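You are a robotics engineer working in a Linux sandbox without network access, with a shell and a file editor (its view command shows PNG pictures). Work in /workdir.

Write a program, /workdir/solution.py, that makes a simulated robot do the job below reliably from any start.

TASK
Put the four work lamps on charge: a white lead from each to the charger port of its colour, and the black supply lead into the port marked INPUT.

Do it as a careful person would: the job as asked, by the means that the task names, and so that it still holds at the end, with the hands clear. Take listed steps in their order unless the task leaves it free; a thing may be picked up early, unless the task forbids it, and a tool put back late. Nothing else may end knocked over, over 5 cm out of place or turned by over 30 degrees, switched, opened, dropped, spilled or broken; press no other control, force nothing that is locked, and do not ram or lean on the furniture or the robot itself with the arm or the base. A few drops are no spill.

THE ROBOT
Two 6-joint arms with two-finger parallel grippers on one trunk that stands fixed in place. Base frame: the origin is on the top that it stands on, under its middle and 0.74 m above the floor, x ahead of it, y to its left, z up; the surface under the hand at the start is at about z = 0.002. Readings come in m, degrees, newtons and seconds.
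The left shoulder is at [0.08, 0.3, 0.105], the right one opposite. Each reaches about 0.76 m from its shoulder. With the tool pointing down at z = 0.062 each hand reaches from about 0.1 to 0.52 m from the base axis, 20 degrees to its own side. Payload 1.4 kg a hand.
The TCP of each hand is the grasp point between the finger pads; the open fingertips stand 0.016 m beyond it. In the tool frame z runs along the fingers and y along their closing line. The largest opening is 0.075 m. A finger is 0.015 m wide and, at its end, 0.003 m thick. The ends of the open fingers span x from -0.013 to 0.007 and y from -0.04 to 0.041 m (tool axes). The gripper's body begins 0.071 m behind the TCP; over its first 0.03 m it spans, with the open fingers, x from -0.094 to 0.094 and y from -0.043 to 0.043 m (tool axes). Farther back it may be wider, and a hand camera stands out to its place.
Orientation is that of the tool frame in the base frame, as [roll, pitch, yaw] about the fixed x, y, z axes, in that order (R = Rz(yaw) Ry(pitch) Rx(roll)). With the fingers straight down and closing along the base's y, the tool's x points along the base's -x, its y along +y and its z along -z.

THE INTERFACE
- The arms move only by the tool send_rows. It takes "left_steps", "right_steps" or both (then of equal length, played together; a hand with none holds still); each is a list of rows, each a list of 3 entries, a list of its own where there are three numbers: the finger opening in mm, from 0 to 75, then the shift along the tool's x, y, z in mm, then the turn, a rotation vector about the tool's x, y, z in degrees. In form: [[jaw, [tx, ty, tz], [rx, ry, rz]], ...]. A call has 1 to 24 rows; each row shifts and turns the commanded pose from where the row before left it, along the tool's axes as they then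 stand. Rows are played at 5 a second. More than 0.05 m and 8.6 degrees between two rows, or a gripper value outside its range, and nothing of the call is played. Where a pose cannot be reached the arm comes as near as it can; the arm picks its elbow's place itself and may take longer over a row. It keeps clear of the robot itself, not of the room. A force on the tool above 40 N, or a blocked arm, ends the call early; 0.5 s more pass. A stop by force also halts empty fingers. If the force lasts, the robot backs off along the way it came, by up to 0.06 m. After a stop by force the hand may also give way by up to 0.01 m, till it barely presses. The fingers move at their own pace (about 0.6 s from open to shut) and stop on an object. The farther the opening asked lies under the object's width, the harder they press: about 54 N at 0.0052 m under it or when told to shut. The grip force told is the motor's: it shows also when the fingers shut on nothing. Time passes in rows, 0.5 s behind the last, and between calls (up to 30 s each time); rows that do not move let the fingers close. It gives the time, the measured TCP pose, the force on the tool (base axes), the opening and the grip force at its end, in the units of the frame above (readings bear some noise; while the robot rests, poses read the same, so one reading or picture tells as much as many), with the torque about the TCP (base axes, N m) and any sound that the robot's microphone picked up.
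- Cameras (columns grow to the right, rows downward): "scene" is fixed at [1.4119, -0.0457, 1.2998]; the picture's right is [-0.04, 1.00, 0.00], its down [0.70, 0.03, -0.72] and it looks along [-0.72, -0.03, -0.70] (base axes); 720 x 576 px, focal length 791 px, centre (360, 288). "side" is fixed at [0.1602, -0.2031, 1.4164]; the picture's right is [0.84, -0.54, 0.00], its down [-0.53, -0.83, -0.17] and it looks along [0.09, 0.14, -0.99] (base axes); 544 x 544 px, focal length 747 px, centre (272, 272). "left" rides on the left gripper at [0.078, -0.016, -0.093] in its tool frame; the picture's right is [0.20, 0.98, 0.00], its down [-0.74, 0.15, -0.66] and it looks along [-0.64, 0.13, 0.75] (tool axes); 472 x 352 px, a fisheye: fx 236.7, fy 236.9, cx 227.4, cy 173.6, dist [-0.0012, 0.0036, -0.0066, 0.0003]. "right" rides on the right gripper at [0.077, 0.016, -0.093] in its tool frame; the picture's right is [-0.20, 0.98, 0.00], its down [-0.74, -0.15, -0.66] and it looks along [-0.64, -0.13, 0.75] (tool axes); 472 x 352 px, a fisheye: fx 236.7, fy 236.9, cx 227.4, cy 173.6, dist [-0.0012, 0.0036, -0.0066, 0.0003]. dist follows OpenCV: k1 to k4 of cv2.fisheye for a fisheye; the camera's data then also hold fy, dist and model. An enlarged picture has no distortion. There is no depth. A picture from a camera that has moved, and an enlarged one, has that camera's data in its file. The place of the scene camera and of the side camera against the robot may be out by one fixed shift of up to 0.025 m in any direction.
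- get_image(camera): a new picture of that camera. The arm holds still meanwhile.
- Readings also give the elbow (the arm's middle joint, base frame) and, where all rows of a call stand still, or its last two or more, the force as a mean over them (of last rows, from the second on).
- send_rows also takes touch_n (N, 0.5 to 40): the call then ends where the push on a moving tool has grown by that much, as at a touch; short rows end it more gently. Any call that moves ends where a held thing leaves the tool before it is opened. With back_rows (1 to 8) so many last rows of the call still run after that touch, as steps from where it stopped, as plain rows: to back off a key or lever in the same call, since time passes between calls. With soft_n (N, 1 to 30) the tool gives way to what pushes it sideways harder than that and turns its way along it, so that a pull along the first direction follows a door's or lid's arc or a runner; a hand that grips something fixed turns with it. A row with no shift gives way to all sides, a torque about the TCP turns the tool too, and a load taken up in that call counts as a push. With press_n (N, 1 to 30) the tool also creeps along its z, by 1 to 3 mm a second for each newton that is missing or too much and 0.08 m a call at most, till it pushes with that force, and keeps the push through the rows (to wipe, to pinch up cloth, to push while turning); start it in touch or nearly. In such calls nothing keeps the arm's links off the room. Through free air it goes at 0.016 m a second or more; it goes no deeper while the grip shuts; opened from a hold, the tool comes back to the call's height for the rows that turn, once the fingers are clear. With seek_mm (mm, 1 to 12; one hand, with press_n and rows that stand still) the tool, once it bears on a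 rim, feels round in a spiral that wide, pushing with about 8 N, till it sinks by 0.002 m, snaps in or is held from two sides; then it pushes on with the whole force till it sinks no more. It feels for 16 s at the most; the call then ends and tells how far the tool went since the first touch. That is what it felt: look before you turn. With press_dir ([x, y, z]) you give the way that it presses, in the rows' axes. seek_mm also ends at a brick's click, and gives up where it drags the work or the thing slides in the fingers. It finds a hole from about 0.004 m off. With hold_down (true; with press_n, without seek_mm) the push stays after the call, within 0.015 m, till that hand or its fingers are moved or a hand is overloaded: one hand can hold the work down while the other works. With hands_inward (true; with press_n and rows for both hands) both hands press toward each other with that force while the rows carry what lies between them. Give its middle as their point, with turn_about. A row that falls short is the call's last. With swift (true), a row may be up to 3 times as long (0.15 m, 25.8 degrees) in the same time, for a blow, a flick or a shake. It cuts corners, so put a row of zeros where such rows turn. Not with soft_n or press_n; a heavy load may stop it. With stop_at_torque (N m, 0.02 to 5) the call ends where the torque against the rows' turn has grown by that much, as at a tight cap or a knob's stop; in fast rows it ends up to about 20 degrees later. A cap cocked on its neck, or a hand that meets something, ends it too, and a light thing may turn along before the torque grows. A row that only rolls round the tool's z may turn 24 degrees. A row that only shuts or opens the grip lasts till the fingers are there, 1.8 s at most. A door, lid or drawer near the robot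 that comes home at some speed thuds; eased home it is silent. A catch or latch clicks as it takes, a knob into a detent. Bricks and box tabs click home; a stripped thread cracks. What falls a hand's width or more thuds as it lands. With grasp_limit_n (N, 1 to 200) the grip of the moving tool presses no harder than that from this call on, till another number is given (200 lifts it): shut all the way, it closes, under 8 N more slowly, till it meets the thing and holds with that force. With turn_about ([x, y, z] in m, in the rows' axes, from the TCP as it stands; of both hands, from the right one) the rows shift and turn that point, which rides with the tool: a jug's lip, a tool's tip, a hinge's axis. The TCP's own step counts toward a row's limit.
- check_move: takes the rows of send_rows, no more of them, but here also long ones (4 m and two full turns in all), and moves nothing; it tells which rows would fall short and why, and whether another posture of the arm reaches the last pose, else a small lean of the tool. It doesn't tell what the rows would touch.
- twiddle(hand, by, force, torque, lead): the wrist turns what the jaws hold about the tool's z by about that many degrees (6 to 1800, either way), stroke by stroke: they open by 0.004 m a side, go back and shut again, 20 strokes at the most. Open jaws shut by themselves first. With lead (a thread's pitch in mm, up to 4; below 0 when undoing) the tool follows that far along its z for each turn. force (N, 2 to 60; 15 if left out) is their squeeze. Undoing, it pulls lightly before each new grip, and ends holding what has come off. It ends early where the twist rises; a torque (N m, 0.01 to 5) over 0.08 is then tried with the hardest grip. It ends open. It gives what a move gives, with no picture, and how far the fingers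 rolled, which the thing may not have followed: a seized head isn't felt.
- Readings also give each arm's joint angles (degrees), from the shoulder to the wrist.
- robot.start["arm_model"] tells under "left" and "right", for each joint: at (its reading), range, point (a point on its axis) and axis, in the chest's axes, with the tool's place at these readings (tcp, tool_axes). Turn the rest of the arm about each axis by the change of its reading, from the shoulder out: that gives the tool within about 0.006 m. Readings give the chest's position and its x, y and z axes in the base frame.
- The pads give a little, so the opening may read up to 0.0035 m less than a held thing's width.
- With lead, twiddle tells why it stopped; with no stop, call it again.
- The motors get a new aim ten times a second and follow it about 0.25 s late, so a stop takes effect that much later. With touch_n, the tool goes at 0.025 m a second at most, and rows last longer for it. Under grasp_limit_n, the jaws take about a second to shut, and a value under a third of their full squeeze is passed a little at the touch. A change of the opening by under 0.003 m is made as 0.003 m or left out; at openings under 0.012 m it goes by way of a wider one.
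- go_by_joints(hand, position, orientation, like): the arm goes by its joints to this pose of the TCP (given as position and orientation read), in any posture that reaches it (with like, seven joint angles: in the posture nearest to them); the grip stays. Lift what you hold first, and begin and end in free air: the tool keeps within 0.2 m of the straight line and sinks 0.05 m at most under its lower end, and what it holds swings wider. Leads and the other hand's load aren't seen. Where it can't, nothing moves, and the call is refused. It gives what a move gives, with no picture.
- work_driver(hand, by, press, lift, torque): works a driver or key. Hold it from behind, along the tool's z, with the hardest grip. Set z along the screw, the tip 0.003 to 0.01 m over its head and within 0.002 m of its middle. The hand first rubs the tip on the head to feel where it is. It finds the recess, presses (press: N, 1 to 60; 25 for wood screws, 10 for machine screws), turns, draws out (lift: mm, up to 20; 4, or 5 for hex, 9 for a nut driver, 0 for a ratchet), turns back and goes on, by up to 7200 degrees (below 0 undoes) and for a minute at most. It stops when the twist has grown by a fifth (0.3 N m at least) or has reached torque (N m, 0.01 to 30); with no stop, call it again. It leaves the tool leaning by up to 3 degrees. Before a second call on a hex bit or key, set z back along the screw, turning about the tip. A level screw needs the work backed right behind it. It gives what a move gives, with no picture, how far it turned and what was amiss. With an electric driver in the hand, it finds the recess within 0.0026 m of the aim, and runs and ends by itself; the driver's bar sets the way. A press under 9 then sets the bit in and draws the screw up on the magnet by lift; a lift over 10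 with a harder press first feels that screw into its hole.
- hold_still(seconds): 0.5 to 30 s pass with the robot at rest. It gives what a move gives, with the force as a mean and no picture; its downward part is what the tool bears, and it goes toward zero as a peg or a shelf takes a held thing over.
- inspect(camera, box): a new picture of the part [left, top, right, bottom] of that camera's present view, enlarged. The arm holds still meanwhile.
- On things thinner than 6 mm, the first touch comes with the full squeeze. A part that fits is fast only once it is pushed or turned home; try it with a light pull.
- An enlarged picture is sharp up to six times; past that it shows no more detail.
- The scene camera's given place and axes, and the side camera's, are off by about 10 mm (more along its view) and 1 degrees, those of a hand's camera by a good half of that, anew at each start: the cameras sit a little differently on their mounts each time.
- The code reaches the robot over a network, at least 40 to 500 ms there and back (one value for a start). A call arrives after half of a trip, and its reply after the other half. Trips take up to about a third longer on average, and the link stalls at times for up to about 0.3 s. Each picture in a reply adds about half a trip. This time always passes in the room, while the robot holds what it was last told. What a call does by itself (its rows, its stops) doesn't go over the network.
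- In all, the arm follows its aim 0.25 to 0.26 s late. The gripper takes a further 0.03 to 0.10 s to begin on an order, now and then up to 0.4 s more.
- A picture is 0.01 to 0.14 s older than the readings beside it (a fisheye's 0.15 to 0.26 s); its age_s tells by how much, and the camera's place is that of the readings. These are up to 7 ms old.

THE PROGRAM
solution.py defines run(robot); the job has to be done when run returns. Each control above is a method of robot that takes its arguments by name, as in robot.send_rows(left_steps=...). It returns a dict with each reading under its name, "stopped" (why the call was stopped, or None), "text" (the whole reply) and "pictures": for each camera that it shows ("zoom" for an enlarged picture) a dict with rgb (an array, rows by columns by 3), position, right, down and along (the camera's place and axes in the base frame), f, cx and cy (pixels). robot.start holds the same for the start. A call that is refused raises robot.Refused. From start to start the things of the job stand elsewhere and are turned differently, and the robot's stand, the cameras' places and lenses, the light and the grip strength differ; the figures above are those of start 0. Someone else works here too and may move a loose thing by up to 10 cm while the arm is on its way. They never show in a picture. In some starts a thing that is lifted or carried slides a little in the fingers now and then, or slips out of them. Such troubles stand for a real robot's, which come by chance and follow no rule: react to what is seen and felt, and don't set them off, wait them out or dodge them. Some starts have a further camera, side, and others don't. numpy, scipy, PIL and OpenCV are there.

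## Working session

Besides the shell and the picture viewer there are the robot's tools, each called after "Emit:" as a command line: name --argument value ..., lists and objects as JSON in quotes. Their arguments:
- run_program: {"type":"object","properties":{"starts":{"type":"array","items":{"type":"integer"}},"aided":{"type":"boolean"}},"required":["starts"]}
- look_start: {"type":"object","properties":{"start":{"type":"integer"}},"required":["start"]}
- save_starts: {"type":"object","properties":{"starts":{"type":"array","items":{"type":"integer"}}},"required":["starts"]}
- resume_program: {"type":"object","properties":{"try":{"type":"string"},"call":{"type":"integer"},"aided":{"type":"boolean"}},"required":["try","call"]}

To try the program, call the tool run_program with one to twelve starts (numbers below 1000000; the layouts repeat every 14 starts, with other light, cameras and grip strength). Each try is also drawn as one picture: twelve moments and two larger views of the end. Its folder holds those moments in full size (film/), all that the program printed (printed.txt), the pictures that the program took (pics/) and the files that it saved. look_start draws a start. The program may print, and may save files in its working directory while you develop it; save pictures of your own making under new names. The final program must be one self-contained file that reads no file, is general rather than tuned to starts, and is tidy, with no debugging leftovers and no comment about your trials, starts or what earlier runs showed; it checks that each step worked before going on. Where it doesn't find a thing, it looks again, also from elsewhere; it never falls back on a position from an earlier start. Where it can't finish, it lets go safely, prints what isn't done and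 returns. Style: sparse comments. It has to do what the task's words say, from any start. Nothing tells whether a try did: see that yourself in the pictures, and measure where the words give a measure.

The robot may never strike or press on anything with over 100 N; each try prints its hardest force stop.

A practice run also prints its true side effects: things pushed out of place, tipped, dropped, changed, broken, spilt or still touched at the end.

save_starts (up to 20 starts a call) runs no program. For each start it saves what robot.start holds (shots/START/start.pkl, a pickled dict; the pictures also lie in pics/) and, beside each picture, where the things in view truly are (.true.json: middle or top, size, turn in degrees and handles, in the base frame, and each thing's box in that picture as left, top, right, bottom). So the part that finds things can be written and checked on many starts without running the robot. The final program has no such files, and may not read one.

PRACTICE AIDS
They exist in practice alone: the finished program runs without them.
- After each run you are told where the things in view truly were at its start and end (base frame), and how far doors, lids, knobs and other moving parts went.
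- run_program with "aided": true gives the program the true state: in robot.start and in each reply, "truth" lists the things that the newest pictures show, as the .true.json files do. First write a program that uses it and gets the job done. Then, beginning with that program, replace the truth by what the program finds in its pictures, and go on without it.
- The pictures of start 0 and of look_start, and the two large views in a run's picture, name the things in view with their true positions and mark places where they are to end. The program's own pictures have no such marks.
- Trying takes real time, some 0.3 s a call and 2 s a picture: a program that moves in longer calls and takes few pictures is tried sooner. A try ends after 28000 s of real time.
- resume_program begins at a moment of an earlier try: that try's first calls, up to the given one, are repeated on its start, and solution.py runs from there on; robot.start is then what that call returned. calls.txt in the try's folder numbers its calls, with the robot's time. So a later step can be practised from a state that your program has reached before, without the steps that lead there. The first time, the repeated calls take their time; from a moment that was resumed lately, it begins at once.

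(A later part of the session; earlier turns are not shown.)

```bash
        for stand in row[:4] + behind[:1] + row[4:] + behind[1:] + front:
            arm, view, area = self.overview(*stand)
            found = find_lamps(view, *area)
            if found:
                before = view.pose
                arm.trim(view, min((pose for _, pose in found), key=lambda M: dist(M[:3, 3], before[:3, 3])))
            for colour, pose in found:
                lamp = self.lamps.setdefault(colour, Lamp(colour, None))
                if lamp.pose is None:
                    lamp.pose = level(view.pose @ inv(before) @ pose, TOP_Z)
                    log("lamp", colour, P3(lamp.pose))  #D
            if arm.side not in self.rails and stand in row:
                self.note_rail(arm.side, view)
            known = [lamp.colour for lamp in self.lamps.values() if lamp.pose is not None]
            if set(known) >= set(self.charger.colours) and len(self.rails) == 2:
                return
        raise Stuck("not all lamps and rails were found")

    def note_rail(self, side, view):
        x, y = self.charger.pose[:2, 3]
        sign = 1 if side == "left" else -1
        rail = find_rail(view, (x - 0.12, x), sorted((y + sign * 0.09, y + sign * 0.45)))
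        if rail:
            front, inner = rail[0], rail[1 if sign > 0 else 2]
            if view.sees(apply(inv(view.pose), (front - 0.008, inner - sign * 0.012, RAIL_Z))):
                self.rails[side] = (front, inner)
                log("rail", side, np.array(rail) / MM)  #D

    def sight(self, arm, holder, y=0, trim=False):
        """Measures a lamp, or the charger round its port at y, from where the arm stands."""
        for wide in (0, 25):
            if holder is self.charger:
                span = max(-84, y - 84) - wide, min(84, y + 84) + wide
                view = arm.look(patch(holder.pose, (-14 - wide, 14 + wide), span))
                x, middle = holder.pose[:2, 3]
                pose = find_charger(view, (x - 0.05, x + 0.05), (middle - 0.12, middle + 0.12), holder.colours)[0]
            else:
                view = arm.look(patch(holder.pose, (-36 - wide, 36 + wide), (-46 - wide, 46 + wide)))
                pose = fit_lamp(view, holder.pose)
                if pose is None:
                    pose = dict(find_lamps(view, *around(holder.pose[:3, 3], 0.1))).get(holder.colour)
            if pose is not None:
                holder.pose = arm.trim(view, pose) if trim else pose
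                return
        raise Stuck("it is not to be seen where it stood")

    def visit(self, lamp):
        """Looks at a lamp from close by, and searches for it if it is gone; gives the arm that is there."""
        for _ in range(2):
            arm = self.use(self.side_of(lamp.pose))
            x, y = lamp.pose[:2, 3]
            arm.jaw = 75
            if x > self.rails[arm.side][0]:
                arm.travel(down_at(x + 0.045, y, 0.1))
            else:
                arm.travel(shift(z=0.055) @ self.lamp_grip(arm, lamp.pose))
            try:
                self.sight(arm, lamp, trim=True)
                log("visit", lamp.colour, P3(lamp.pose))  #D
                return arm
            except Stuck:
                last, lamp.pose = lamp.pose, None
                try:
                    self.find_the_lamps()
                finally:
                    lamp.pose = last if lamp.pose is None else lamp.pose
        raise Stuck(f"the {lamp.colour} lamp cannot be made out")

    @staticmethod
    def lamp_grip(arm, pose):
        """The fingers lie on its front and back, with their tips above the height of a rail."""
        return down_at(*pose[:2, 3], RAIL_Z + 4 * MM + TIP_Z, heading(pose) - np.sign(arm.park[1, 3]) * np.pi / 2)

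    def solids(self):
        solids = [block(self.charger.pose, (-70, 13), (-85, 85), (-52, 0))]
        return solids + [block(lamp.pose, (-35, 35), (-42, 42), (-52, 0)) for lamp in self.lamps.values()]

    def plugs_in(self, view, x, y, kinds=tuple(SHAPES)):
        """The loose plugs in a picture, without what only looks like one on a lamp, the charger or a port."""
        found, covers = find_plugs(view, x, y, kinds), list(view.covers)
        for solid in self.solids() + [block(port.pose, (-34, 0), (-15, 15), (-4, 4)) for port in self.ports if port.filled]:
            view.hide(solid)
        found = [plug for plug in found if view.sees(apply(inv(view.pose) @ plug.pose, (-20 * MM, 0, 0)))]
        view.covers = covers
        return found

    def plugs(self):
        if self.loose is None:
            self.scan()
        return self.loose

    def scan(self):
        """Finds all loose plugs, and by their cords which of them belong together."""
        wanted = {kind: sum(port.kind == kind and not port.filled for port in self.ports) for kind in SHAPES}
        low, high = self.rails["right"][1] - 0.18, self.rails["left"][1] + 0.17
        sightings, gaps, same = [], {}, {}
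        for x, z, ys in ((0.3, 0.15, np.linspace(low, high, 7)), (0.22, 0.15, np.linspace(high, low, 6)),
                         (0.36, 0.12, np.linspace(low - 0.05, high + 0.05, 8))):
            for y in ys:
                _, view, area = self.overview("left" if y > 0 else "right", x, y, z)
                found = self.plugs_in(view, *area)
                log("scan", int(y / MM), *("%s %s %.2f" % (p.kind, P3(p.pose), p.merit) for p in found), lv=2)  #D
                sightings += [(plug, view) for plug in found]
                if {"round", "flat"} <= {plug.kind for plug in found}:
                    gaps.update(cord_gaps(view, [plug for plug in found if plug.kind != "black"]))
                same = merged(sightings)
                loose = [plug for kind in SHAPES for plug in
                         [p for p in dict.fromkeys(same.values()) if p.kind == kind][:wanted[kind]]]
                sure = len(loose) == sum(wanted.values()) and all(plug.merit > LIKELY + 0.06 for plug in loose)
                if sure and x != 0.3:
                    break
            if sure:
                break
        self.loose = loose
        self.pair({(a, b): min([gap for (c, d), gap in gaps.items() if (same[c], same[d]) == (a, b)], default=np.inf)
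                   for a in loose for b in loose})
        for p in loose: log("plug", p.kind, P3(p.pose), p.merit, P3(p.mate.pose) if p.mate else "")  #D

    def pair(self, gaps):
        rounds, flats = ([plug for plug in self.loose if plug.kind == kind] for kind in ("round", "flat"))
        cost = [[min(gaps[a, b], 110) + 500 * dist(a.place, b.place) + 20 * dist(a.pose[:2, 0], b.pose[:2, 0])
                 for b in flats] for a in rounds]
        log("pair", np.array(cost).round().tolist())  #D
        for i, j in zip(*optimize.linear_sum_assignment(np.reshape(cost, (len(rounds), len(flats))))):
            rounds[i].mate, flats[j].mate = flats[j], rounds[i]
        # A flat plug without a loose mate hangs on a lamp.
        waiting = [port.lamp for port in self.ports if port.lamp and not port.filled and self.socket(port.lamp).filled]
        singles = [plug for plug in flats if plug.mate is None]
        cost = [[dist(plug.place, lamp.far_end.place) for plug in singles] for lamp in waiting]
        matched = dict(zip(*optimize.linear_sum_assignment(np.reshape(cost, (len(waiting), len(singles))))))
        for i, j in matched.items():
            waiting[i].far_end = singles[j]

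    def socket(self, lamp):
        return next(port for port in self.ports if port.holder is lamp)

    def refind(self, arm, plug):
        """Looks at a plug from above; if it is no longer near where it lay, all plugs are searched anew."""
        others = [other for other in self.loose if other.kind == plug.kind and other is not plug]
        yaw = np.clip(wrap(heading(plug.pose) - np.pi), -0.6, 0.6)
        arm.jaw = 75
        for dx, dy in ((0.02, 0), (0.05, 0), (0.02, 0.025)):
            arm.travel(down_at(*plug.place, SAFE_Z, yaw) @ shift(-dx, dy))
            view = arm.look(patch(shift(*plug.place), (-60, 60), (-60, 60), 7))
            kinds = ["black"] if plug.kind == "black" else ["flat", "round"]
            found = [p for p in self.plugs_in(view, *around(plug.place, 0.075), kinds) if p.kind == plug.kind]
            found = [p for p in found if dist(p.place, plug.place) < min([0.04] + [dist(p.place, o.place) for o in others])]
            if found:
                log("refind", plug.kind, P3(plug.pose), "->", P3(found[0].pose), found[0].merit)  #D
                plug.pose = found[0].pose
                return
        self.loose = None
        raise Stuck("a plug is not where it lay")


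def merged(sightings):
    """Maps each sighting of a plug to the best sighting of the same plug, best first."""
    same, best = {}, []
    for plug, view in sorted(sightings, key=lambda s: -s[0].merit - 0.12 * (s[0].kind == "flat")):
        twins = [other for other, seen_in in best if seen_in is not view
                 and dist(other.place, plug.place) < (0.042 if other.kind == plug.kind else 0.018)]
        same[plug] = twins[0] if twins else plug
        if not twins:
            best.append((plug, view))
    return same


EOF
cat > src/p9.py <<'EOF'
# ---------------------------------------------------------------- the job

TWISTS = [(-0.33, 0, 0), (0, 0, 0), (0.33, 0, 0), (0, 0, 0)]
ROCKS = [(0, 0, 0.04), (0, 0, -0.04), (0, 0.04, 0), (0, -0.04, 0), (0.04, 0, 0), (-0.04, 0, 0), (0, 0, 0)]
HOME_DEPTH = 8.7


class Job(Table):
    def __init__(self, robot):
        super().__init__(robot)
        self.refused, self.held = robot.Refused, None

    # ---- lamps: each has to stand against a rail, within a lead's length of its port

    def slot(self, lamp):
        """Where a lamp belongs: the lamps on a rail stand in the order of their ports."""
        side = self.side_of(lamp.pose)
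        sign, (front, inner) = 1 if side == "left" else -1, self.rails[side]
        row = [other for other in self.lamps.values() if self.side_of(other.pose) == side]
        row.sort(key=lambda other: sign * self.charger.colours.index(other.colour))
        return np.array([front + 0.035, inner + sign * (0.042 + 0.1 * row.index(lamp))])

    def in_row(self, lamp):
        dx, dy = lamp.pose[:2, 3] - self.slot(lamp)
        return -0.015 < dx < 0.05 and abs(dy) < 0.04 and abs(heading(lamp.pose)) < 0.6

    def still_backed(self, lamp):
        return (lamp.backed is not None and dist(lamp.pose[:2, 3], lamp.backed[:2, 3]) < 0.014
                and abs(heading(lamp.pose) - heading(lamp.backed)) < 0.12)

    def settle(self, lamp):
        for _ in range(4):
            arm = self.visit(lamp)
            if self.still_backed(lamp):
                return
            if self.in_row(lamp):
                self.square(arm, lamp)
            elif not self.clear(self.slot(lamp)):
                self.carry(arm, lamp)
        raise Stuck(f"the {lamp.colour} lamp would not stand against its rail")

    def square(self, arm, lamp):
        """Pushes a lamp back against its rail with the two open fingers."""
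        x, y = apply(lamp.pose, (35 * MM, 0, 0))[:2]
        stop = self.slot(lamp)[0] + 0.035
        start = x + 0.022 + 0.032 * abs(np.sin(heading(lamp.pose)))

        def at(x, z=0.033):
            return down_at(x, y, z) @ frame(rotv(EY * 0.14))

        arm.jaw = 56
        arm.travel(at(start))
        arm.move(at(stop - 0.014), step=0.006, free=False)
        log("pushed", arm.pose[:3, 3] / MM, arm.force)  #D
        arm.move(at(stop + 0.025), at(stop + 0.03, SAFE_Z), step=0.02, free=False)
        lamp.pose = shift(stop - 0.035, y, TOP_Z)
        self.visit(lamp)
        if abs(lamp.pose[0, 3] + 0.035 - stop) < 0.012 and abs(heading(lamp.pose)) < 0.15:
            lamp.backed = lamp.pose

    def clear(self, slot):
        """Takes plugs out of a lamp's place; tells whether there were any."""
        inside = [plug for plug in self.plugs() if (np.abs(plug.place - slot - (0.01, 0)) < (0.065, 0.056)).all()]
        for plug in sorted(inside, key=lambda plug: -abs(plug.place[1] - self.charger.pose[1, 3])):
            arm = self.use(self.side_of(plug.pose))
            self.pick(arm, plug)
            self.lay(arm, arm, plug.place + (0.11, 0))
        return bool(inside)

    def carry(self, arm, lamp):
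        goal = self.slot(lamp) + (0.012, 0)
        for other in self.lamps.values():
            dx, dy = goal - other.pose[:2, 3]
            if other is not lamp and abs(dx) < 0.08 and abs(dy) < 0.1:
                if abs(dy) < 0.07:
                    raise Stuck(f"the {other.colour} lamp is in the way")
                goal[1] += np.sign(dy) * (0.1 - abs(dy))
        arm.jaw = 75
        arm.travel(shift(z=0.04) @ self.lamp_grip(arm, lamp.pose))
        for attempt in range(4):
            self.sight(arm, lamp, trim=True)
            miss = offset(self.lamp_grip(arm, lamp.pose), arm.pose)
            log("over lamp", S6(miss))  #D
            if attempt and abs(miss[4]) < 1.2 * MM:
                break
            arm.move(shift(z=0.023) @ self.lamp_grip(arm, lamp.pose), step=0.01)
        arm.move(self.lamp_grip(arm, lamp.pose), step=0.006, free=False)
        self.sight(arm, lamp)
        hold = inv(arm.pose) @ lamp.pose
        log("astride", S6(offset(self.lamp_grip(arm, lamp.pose), arm.pose)), hold[:3, 3] / MM, arm.force)  #D
        if hold[2, 3] > 6 * MM:
            raise Stuck("the fingers did not get round the lamp")
        arm.grip(0)
        if not 0.062 < arm.gap < 0.074:
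            raise Stuck("the lamp is not in the fingers")
        self.held, lamp.backed = lamp, None
        target = shift(*goal, TOP_Z) @ inv(hold)
        arm.move(shift(z=0.068) @ arm.pose, shift(z=0.068) @ target, step=0.02, free=False)
        lamp.pose = arm.pose @ hold
        self.sight(arm, lamp)
        log("carried", P3(lamp.pose), S6(offset(hold, inv(arm.pose) @ lamp.pose)), arm.force, arm.gap)  #D
        target = shift(*goal, TOP_Z) @ inv(lamp.pose) @ arm.pose
        arm.move(shift(z=0.04) @ target, step=0.01)
        arm.move(shift(z=0.008) @ target, shift(z=-0.003) @ target, step=0.008, free=False)
        lamp.pose = shift(*goal, TOP_Z)
        arm.grip(75)
        self.held = None
        arm.move(shift(z=0.04) @ arm.pose, step=0.01, free=False)

    # ---- taking plugs

    @staticmethod
    def plug_grip(plug, height=0.0):
        lying = level(plug.pose, plug.pose[2, 3] + height)
        return lying @ inv(usual_hold(plug.kind))

    def any_grip(self, arm, plug, height=0.0):
        """A grip that the arm reaches: upright if it can, else leaning or from the other side."""
        grip = self.plug_grip(plug, height)
        for pose in (grip, grip @ frame(yawed(np.pi), (6 * MM, 0, 0))):
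            pose = arm.leant(pose)
            if pose is not None:
                return pose
        raise Stuck("a plug lies out of reach")

    def pick(self, arm, plug):
        """Lifts a plug off the table."""
        self.refind(arm, plug)
        width = SHAPES[plug.kind].width
        arm.jaw = width / MM + 11
        arm.travel(self.any_grip(arm, plug, 0.02))
        for attempt in range(4):
            view = arm.look(patch(plug.pose, (-40, 18), (-17, 17)))
            for solid in self.solids():
                view.hide(solid)
            pose, share = max((fit_plug(view, plug.pose @ shift(y=dy * MM), plug.kind, 2.0) for dy in (0, -4, 4)),
                              key=lambda fit: fit[1])
            log("hover", S6(offset(np.eye(4), inv(arm.pose) @ pose @ HELD)), pose[2, 3] / MM, share)  #D
            if share < 0.5:
                if attempt:
                    raise Stuck("a plug cannot be made out")
                break
            plug.pose = pose
            if abs(offset(self.any_grip(arm, plug), arm.pose)[4]) < 2.5 * MM:
                break
            arm.move(self.any_grip(arm, plug, 0.016), step=0.01)
        arm.move(self.any_grip(arm, plug, 0.006), self.any_grip(arm, plug, -0.005), step=0.008, free=False)
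        arm.grip(0)
        log("gap", arm.gap / MM, arm.force)  #D
        if arm.gap < 0.0055:
            raise Stuck("the fingers missed a plug")
        self.held = plug
        arm.move(shift(z=0.012) @ arm.pose, self.any_grip(arm, plug, 0.055), step=0.012, free=False)

    def hold_of(self, arm, guess):
        """Measures how the plug sits in the fingers; None unless it sits well enough to be pushed in."""
        kind = self.held.kind
        if arm.gap < 0.004:
            raise Stuck("a plug slipped out")
        view = arm.look(patch(arm.pose @ guess, (-20, 18), (-14, 14)))
        hold, share = fit_held(view, arm.mount, kind, guess, 0.003)
        off = offset(usual_hold(kind), hold)
        log("hold", kind, S6(off), share, arm.gap / MM)  #D
        good = (share > 0.6 and abs(arm.gap + 1.5 * MM - SHAPES[kind].width) < 1.5 * MM
                and abs(off[3]) < 6 * MM and -2.8 * MM < off[5] < 5 * MM and abs(off[1]) < 0.14)
        return hold if good else None

    def lay(self, arm, taker, near):
        """Puts the held plug on a bare spot near a place, where the taker can pick it up well."""
        plug = self.held
        low, high = self.rails["right"][1] - 0.2, self.rails["left"][1] + 0.2
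        places = np.stack(np.meshgrid(np.arange(0.29, 0.385, 0.01), np.arange(low, high, 0.01)), -1).reshape(-1, 2)
        for user in {arm, taker}:
            places = places[dist(places, user.points[0, :2]) < 0.415]
        near = places[np.argmin(dist(places, near))]
        places = places[dist(places, near) < 0.075]
        yaw = wrap(heading(arm.pose) - heading(plug.pose)) if self.backward(arm, plug) else 0.0
        arm.travel(down_at(near[0] + 0.035, near[1], 0.1))
        view = arm.look(patch(shift(*near), (-90, 70), (-90, 90)))
        cost = 3 * clutter(view, places) + dist(places, near)
        place = places[np.argmin(cost)]
        log("lay", near / MM, place / MM, cost.min())  #D
        pose = down_at(*place, TABLE_Z + TIP_Z, np.clip(yaw, -1.3, 1.3))
        arm.travel(shift(z=0.015) @ pose)
        arm.move(pose, step=0.008, free=False)
        arm.grip(SHAPES[plug.kind].width / MM + 11)
        self.held = None
        plug.pose = level(arm.pose @ frame(yawed(np.pi * bool(yaw))) @ usual_hold(plug.kind), TABLE_Z + 5 * MM)
        arm.rise()

    @staticmethod
    def backward(arm, plug):
        return False

    def fetch(self, arm, plug):
        """Gets a plug well into this arm's fingers, by way of the other arm or a second grip if need be."""
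        for _ in range(4):
            grip = self.plug_grip(plug)
            taker = arm if arm.reaches(grip) else min(self.arms.values(), key=lambda a: dist(a.points[0], grip[:3, 3]))
            self.use(taker.side)
            self.pick(taker, plug)
            hold = self.hold_of(taker, usual_hold(plug.kind)) if taker is arm else None
            if hold is not None:
                return hold
            self.lay(taker, arm, plug.place)
        raise Stuck("a plug could not be gripped well")

    # ---- plugging in

    def tip(self, arm, port, hold):
        """Looks at the port; gives the held tip's depth in it and its miss sideways and upward, in mm."""
        self.sight(arm, port.holder, port.y or 0)
        off = offset(port.pose, arm.pose @ hold @ shift(SHAPES[port.kind].reach))
        log("tip", S6(off), "F", arm.force, "site", port.holder.pose[:3, 3] / MM, np.degrees(logr(port.holder.pose[:3, :3])), lv=2)  #D
        return off[3:] / MM

    def line_up(self, arm, port, hold, bias):
        """Brings the tip just in front of the hole; gives the hold as it is there."""
        for depth in (-14, -6):
            self.tip(arm, port, hold)
            arm.move(port.plug_at(depth, *bias) @ inv(hold), step=0.006)
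            if depth == -14:
                hold = self.hold_of(arm, hold)
                if hold is None:
                    raise Stuck("a plug shifted in the fingers")
        for _ in range(5):
            tip = self.tip(arm, port, hold)
            if tip[0] > -3.5 and dist(tip[1:], bias) < 0.75:
                break
            arm.move(port.plug_at(-2, *bias) @ inv(hold), step=0.006)
        log("lined up", tip)  #D
        return hold

    def insert(self, arm, port, hold):
        arm.travel(down_at(port.pose[0, 3] + 0.05, port.pose[1, 3], SAFE_Z))
        self.sight(arm, port.holder, port.y or 0, trim=True)
        if port.y is None and not self.still_backed(port.holder):
            raise Stuck("the lamp has been moved")
        arm.move(shift(z=0.02) @ port.plug_at(-26) @ inv(hold), port.plug_at(-24) @ inv(hold))
        for bias in ((0, 0), (0, 0.8), (0, -0.8)):
            hold = self.line_up(arm, port, hold, bias)
            arm.move(port.plug_at(7, *bias) @ inv(hold), step=0.004, free=False)
            if self.press(arm, port, hold):
                return self.let_go(arm, port)
            arm.move(port.plug_at(-22) @ inv(hold), step=0.008, free=False)
        raise Stuck("a plug did not find its hole")

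    def press(self, arm, port, hold):
        """Pushes ever harder, twisting or rocking a tight plug, until it is home; tells whether it went in at all."""
        wiggles = itertools.cycle(ROCKS if port.kind == "flat" else TWISTS)
        force, tight, settled, snapped = 5.0, False, 0, False
        tip = self.tip(arm, port, hold)
        for _ in range(30):
            turn = np.array(next(wiggles) if tight and not settled else (0, 0, 0), float)
            pivot = port.plug_at(tip[0] + 1, *(tip[1:] if tip[0] > 1.2 else (0, 0))) @ shift(7 * MM)
            plug = pivot @ frame(rotv(turn)) @ shift(-7 * MM)
            for push in (force, force - 2, force - 4, None):
                if push:
                    command = arm.leaning(plug @ inv(hold), push * port.pose[:3, 0], plug[:3, 3])
                    if push < 9 or arm.allows([command]):
                        break
            if push != force and not turn.any():
                tight, force = True, push or force - 5
            if not push:
                continue
            now = arm.solve(arm.command, arm.q)[0]
            steps = int(np.abs(command - now).max() / 0.1) + 1
            arm.drive([now + (command - now) * min(1, k / steps) for k in range(1, steps + 3)])
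            snapped |= "snap" in arm.heard
            before, tip = tip[0], self.tip(arm, port, hold)
            log("push", push, turn, tip, arm.force)  #D
            if force >= 11 and tip[0] < 1.2:
                break
            if snapped or tip[0] > HOME_DEPTH:
                settled += 1
                if not turn.any() and (snapped and tip[0] > HOME_DEPTH or settled > 2):
                    break
            if tip[0] - before < (0.5 if tight else 1.6):
                force = min(force + 3, 32)
                tight |= force > (23 if port.kind == "flat" else 14)
        arm.relax()
        port.snapped = snapped
        return snapped or tip[0] > 2

    def let_go(self, arm, port):
        port.filled = True
        if self.held in (self.loose or []):
            self.loose.remove(self.held)
        arm.grip(SHAPES[port.kind].width / MM + 8)
        self.held = None
        arm.move(shift(z=0.025) @ arm.pose, step=0.008, free=False)

    def depth_in(self, arm, port):
        """How deep a plug sits in the port, in mm, or None if there is none."""
        arm.jaw = 70
        arm.travel(down_at(port.pose[0, 3] + 0.045, port.pose[1, 3], SAFE_Z))
        self.sight(arm, port.holder, port.y or 0, trim=True)
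        view = arm.look(patch(port.pose, (-48, 12), (-22, 22)))
        depth, share = fit_seated(view, port.pose, port.kind)
        log("seated", port.name, depth, share)  #D
        return depth if share > 0.5 else None

    def plug_for(self, port):
        plugs = [plug for plug in self.plugs() if plug.kind == port.kind]
        if port.lamp:
            plugs = [plug for plug in plugs if plug is port.lamp.far_end]
        elif port.kind == "round":
            plugs = sorted((plug for plug in plugs if plug.mate), key=lambda plug: plug.place[1])
            empty = sorted((p for p in self.ports if p.kind == "round" and not p.filled), key=lambda p: p.pose[1, 3])
            if len(plugs) == len(empty):
                return plugs[empty.index(port)]
        if not plugs:
            self.loose = None
            raise Stuck("its plug was not found")
        return min(plugs, key=lambda plug: dist(plug.place, port.pose[:2, 3]))

    def arm_for(self, port, plug=None):
        tool = level(port.pose, port.pose[2, 3]) @ inv(usual_hold(port.kind))
        able = [arm for arm in self.arms.values() if arm.reaches(shift(0.02) @ tool, 0.025)]
        if not able:
            raise Stuck("the port is out of reach")
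        return min(able, key=lambda arm: dist(arm.points[0], tool[:3, 3])
                   + (plug is not None and not arm.reaches(self.plug_grip(plug))))

    def serve(self, port):
        log("SERVE", port.name)  #D
        if port.y is None:
            self.settle(port.holder)
        plug = self.plug_for(port)
        arm = self.arm_for(port, plug)
        hold = self.fetch(arm, plug)
        if port.y is None:
            port.holder.far_end = plug.mate
        self.insert(arm, port, hold)
        self.depth_in(arm, port)

    # ---- the whole

    def recover(self):
        """Puts down or lets go of whatever is held, and rises."""
        arm = self.busy
        arm.relax()
        if isinstance(self.held, Plug) and arm.gap > 0.004:
            if arm.pose[0, 3] < self.charger.pose[0, 3] + 0.06 and arm.pose[2, 3] > 0.025:
                arm.move(shift(0.02) @ arm.pose, free=False)
            self.lay(arm, arm, arm.pose[:2, 3] + (0.03, 0))
        elif self.held:
            self.loose = None
        self.held = None
        arm.grip(min(75, arm.gap / MM + 10))
        arm.rise()

    def attempt(self, step, *args):
        try:
            step(*args)
            return True
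        except (Stuck, self.refused) as trouble:
            log("TROUBLE", step.__name__, trouble, traceback.extract_tb(trouble.__traceback__)[-3:][0].name)  #D
            self.recover()
            return False

    def survey(self):
        for side in self.arms:
            self.use(side).calibrate()
        self.find_the_charger()
        self.find_the_lamps()
        self.ports = [Port("INPUT", "black", self.charger, 0)]
        middle = self.charger.pose[1, 3]
        for lamp in sorted(self.lamps.values(), key=lambda l: (l.pose[1, 3] > middle, abs(self.slot(l)[1] - middle))):
            y = LABELS[self.charger.colours.index(lamp.colour)]
            self.ports += [Port(f"{lamp.colour} lamp", "round", lamp),
                           Port(f"{lamp.colour} port", "flat", self.charger, y, lamp)]

    def work(self):
        self.survey()
        middle = self.charger.pose[1, 3]
        for lamp in sorted(self.lamps.values(), key=lambda l: (not self.in_row(l), -abs(self.slot(l)[1] - middle))):
            self.attempt(self.settle, lamp)
        while True:
            ready = [port for port in self.ports if not port.filled and port.failures < 4
                     and (port.lamp is None or self.socket(port.lamp).filled)]
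            if not ready:
                break
            port = min(ready, key=lambda port: port.failures > 2)
            port.failures += not self.attempt(self.serve, port)
        for port in self.ports:
            if port.filled:
                self.attempt(self.depth_in, self.use(self.arm_for(port).side), port)


def run(robot):
    robot = Tape(robot)  #D
    job = Job(robot)
    job.attempt(job.work)
    job.busy.travel(job.busy.park)
    undone = [port.name for port in job.ports if not port.filled]
    log("END", undone)  #D
    if undone or not job.ports:
        print("Not plugged in:", ", ".join(undone) or "anything")
EOF
python - <<'EOF'
s=open('/workdir/src/p4.py').read()
s=s.replace('''HELD = frame(''','''def fit_seated(view, port, kind):
    """How deep in mm a plug sits in a port, by the part of it that shows, and the share of its edges found."""
    shape = SHAPES[kind]
    view.hide(block(port, (0, 40), (-60, 60), (-26, 26.5)))
    home = inv(view.pose) @ port

    def parts(M):
        return plug_parts(view, M, kind)[:1]

    def prior(M):
        return offset(home, M) / [0.02, 0.02, 0.02, 0.01, 0.0006, 0.0003]

    along, aside = spread((6 * MM, 31), (2 * MM, 9))
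    M = home @ shift(-3 * MM)
    M = vote(view, M, all_edges(parts(M)), np.c_[0 * along, 0 * along, 0 * along, along, aside, 0 * along])[0]
    M, error = fit_edges(M, parts, (5, 4, 3), prior, 0.3)
    return (offset(home, M)[3] + shape.reach) / MM, (error < 1.2).sum() / max(len(error), 30)


HELD = frame(''')
open('/workdir/src/p4.py','w').write(s)
s=open('/workdir/src/p8.py').read()
s=s.replace('''
    @property
    def side(self):
        return "left" if self.pose[1, 3] > -0.1 else "right"
''','')
open('/workdir/src/p8.py','w').write(s)
EOF
python build.py && python -c "import solution" && (python -m pyflakes solution.py 2>/dev/null | head)
```

```text
(no output)
```

Emit:
run_program --starts '[3,2]'

```text
start 3: the program ran to its end; ended at 672 s after 625 calls; force stops 0; side effects: none; picture: runs/021_start3/film.png
truly, at the start (base frame, m): white lead middle [0.425, -0.378, 0.004]; white flat plug middle [0.316, -0.371, 0.007], turned 101.0 degrees; white round plug middle [0.326, -0.424, 0.007], turned 101.0 degrees; white lead middle [0.408, -0.273, 0.004]; white flat plug middle [0.3, -0.26, 0.007], turned 97.0 degrees; white round plug middle [0.306, -0.313, 0.007], turned 97.0 degrees; white lead middle [0.43, 0.058, 0.004]; white flat plug middle [0.321, 0.054, 0.007], turned 78.0 degrees; white round plug middle [0.332, 0.107, 0.007], turned 78.0 degrees; white lead middle [0.41, 0.198, 0.004]; white flat plug middle [0.3, 0.196, 0.007], turned 77.0 degrees; white round plug middle [0.313, 0.248, 0.007], turned 77.0 degrees; black supply lead middle [0.358, -0.017, 0.004]; black round plug middle [0.326, -0.086, 0.007], turned 91.0 degrees; lantern deck middle [0.382, 0.468, 0.028], turned 82.0 degrees; led board middle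 [0.211, 0.382, 0.043], turned 90.0 degrees
truly, at the end (base frame, m): white lead middle [0.332, -0.28, 0.014]; white flat plug middle [0.234, -0.179, 0.028], turned 90.0 degrees; white round plug middle [0.233, -0.376, 0.028], turned 91.0 degrees; white lead middle [0.333, -0.177, 0.013]; white flat plug middle [0.234, -0.083, 0.028], turned 89.0 degrees; white round plug middle [0.233, -0.268, 0.028], turned 90.0 degrees; white lead middle [0.322, -0.021, 0.015]; white flat plug middle [0.234, -0.147, 0.028], turned 91.0 degrees; white round plug middle [0.233, 0.104, 0.028], turned 89.0 degrees; white lead middle [0.317, 0.084, 0.014]; white flat plug middle [0.234, -0.051, 0.027], turned 90.0 degrees; white round plug middle [0.233, 0.218, 0.028], turned 90.0 degrees; black supply lead middle [0.321, -0.046, 0.007]; black round plug middle [0.233, -0.115, 0.027], turned 90.0 degrees; lantern deck middle [0.382, 0.468, 0.028], turned 82.0 degrees; led board middle [0.211, 0.382, 0.043], turned 90.0 degrees

start 2: the program ran to its end; ended at 603 s after 536 calls; force stops 0; side effects: none; picture: runs/021_start2/film.png
truly, at the start (base frame, m): white lead middle [0.391, -0.332, 0.004]; white flat plug middle [0.283, -0.324, 0.007], turned 100.0 degrees; white round plug middle [0.292, -0.377, 0.007], turned 100.0 degrees; white lead middle [0.434, -0.149, 0.004]; white flat plug middle [0.326, -0.164, 0.007], turned 112.0 degrees; white round plug middle [0.346, -0.214, 0.007], turned 112.0 degrees; white lead middle [0.455, 0.071, 0.004]; white flat plug middle [0.351, 0.04, 0.007], turned 92.0 degrees; white round plug middle [0.348, 0.094, 0.007], turned 92.0 degrees; white lead middle [0.382, 0.21, 0.004]; white flat plug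 middle [0.273, 0.203, 0.007], turned 79.0 degrees; white round plug middle [0.283, 0.256, 0.007], turned 79.0 degrees; black supply lead middle [0.348, -0.025, 0.004]; black round plug middle [0.295, -0.095, 0.007], turned 96.0 degrees; lantern deck middle [0.382, 0.468, 0.028], turned 82.0 degrees; led board middle [0.211, 0.382, 0.043], turned 90.0 degrees
truly, at the end (base frame, m): white lead middle [0.332, -0.279, 0.014]; white flat plug middle [0.234, -0.179, 0.028], turned 90.0 degrees; white round plug middle [0.233, -0.376, 0.028], turned 90.0 degrees; white lead middle [0.335, -0.169, 0.013]; white flat plug middle [0.234, -0.083, 0.027], turned 90.0 degrees; white round plug middle [0.233, -0.249, 0.028], turned 90.0 degrees; white lead middle [0.383, 0.103, 0.009]; white flat plug middle [0.351, 0.04, 0.007], turned 93.0 degrees; white round plug middle [0.233, 0.097, 0.027], turned 91.0 degrees; white lead middle [0.252, -0.005, 0.032]; white flat plug middle [0.234, -0.051, 0.028], turned 90.0 degrees; white round plug middle [0.226, 0.131, 0.03], turned 10.0 degrees; black supply lead middle [0.321, -0.046, 0.008]; black round plug middle [0.233, -0.115, 0.028], turned 90.0 degrees; lantern deck middle [0.382, 0.468, 0.028], turned 82.0 degrees; led board middle [0.211, 0.382, 0.043], turned 90.0 degrees
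Not plugged in: green port
```

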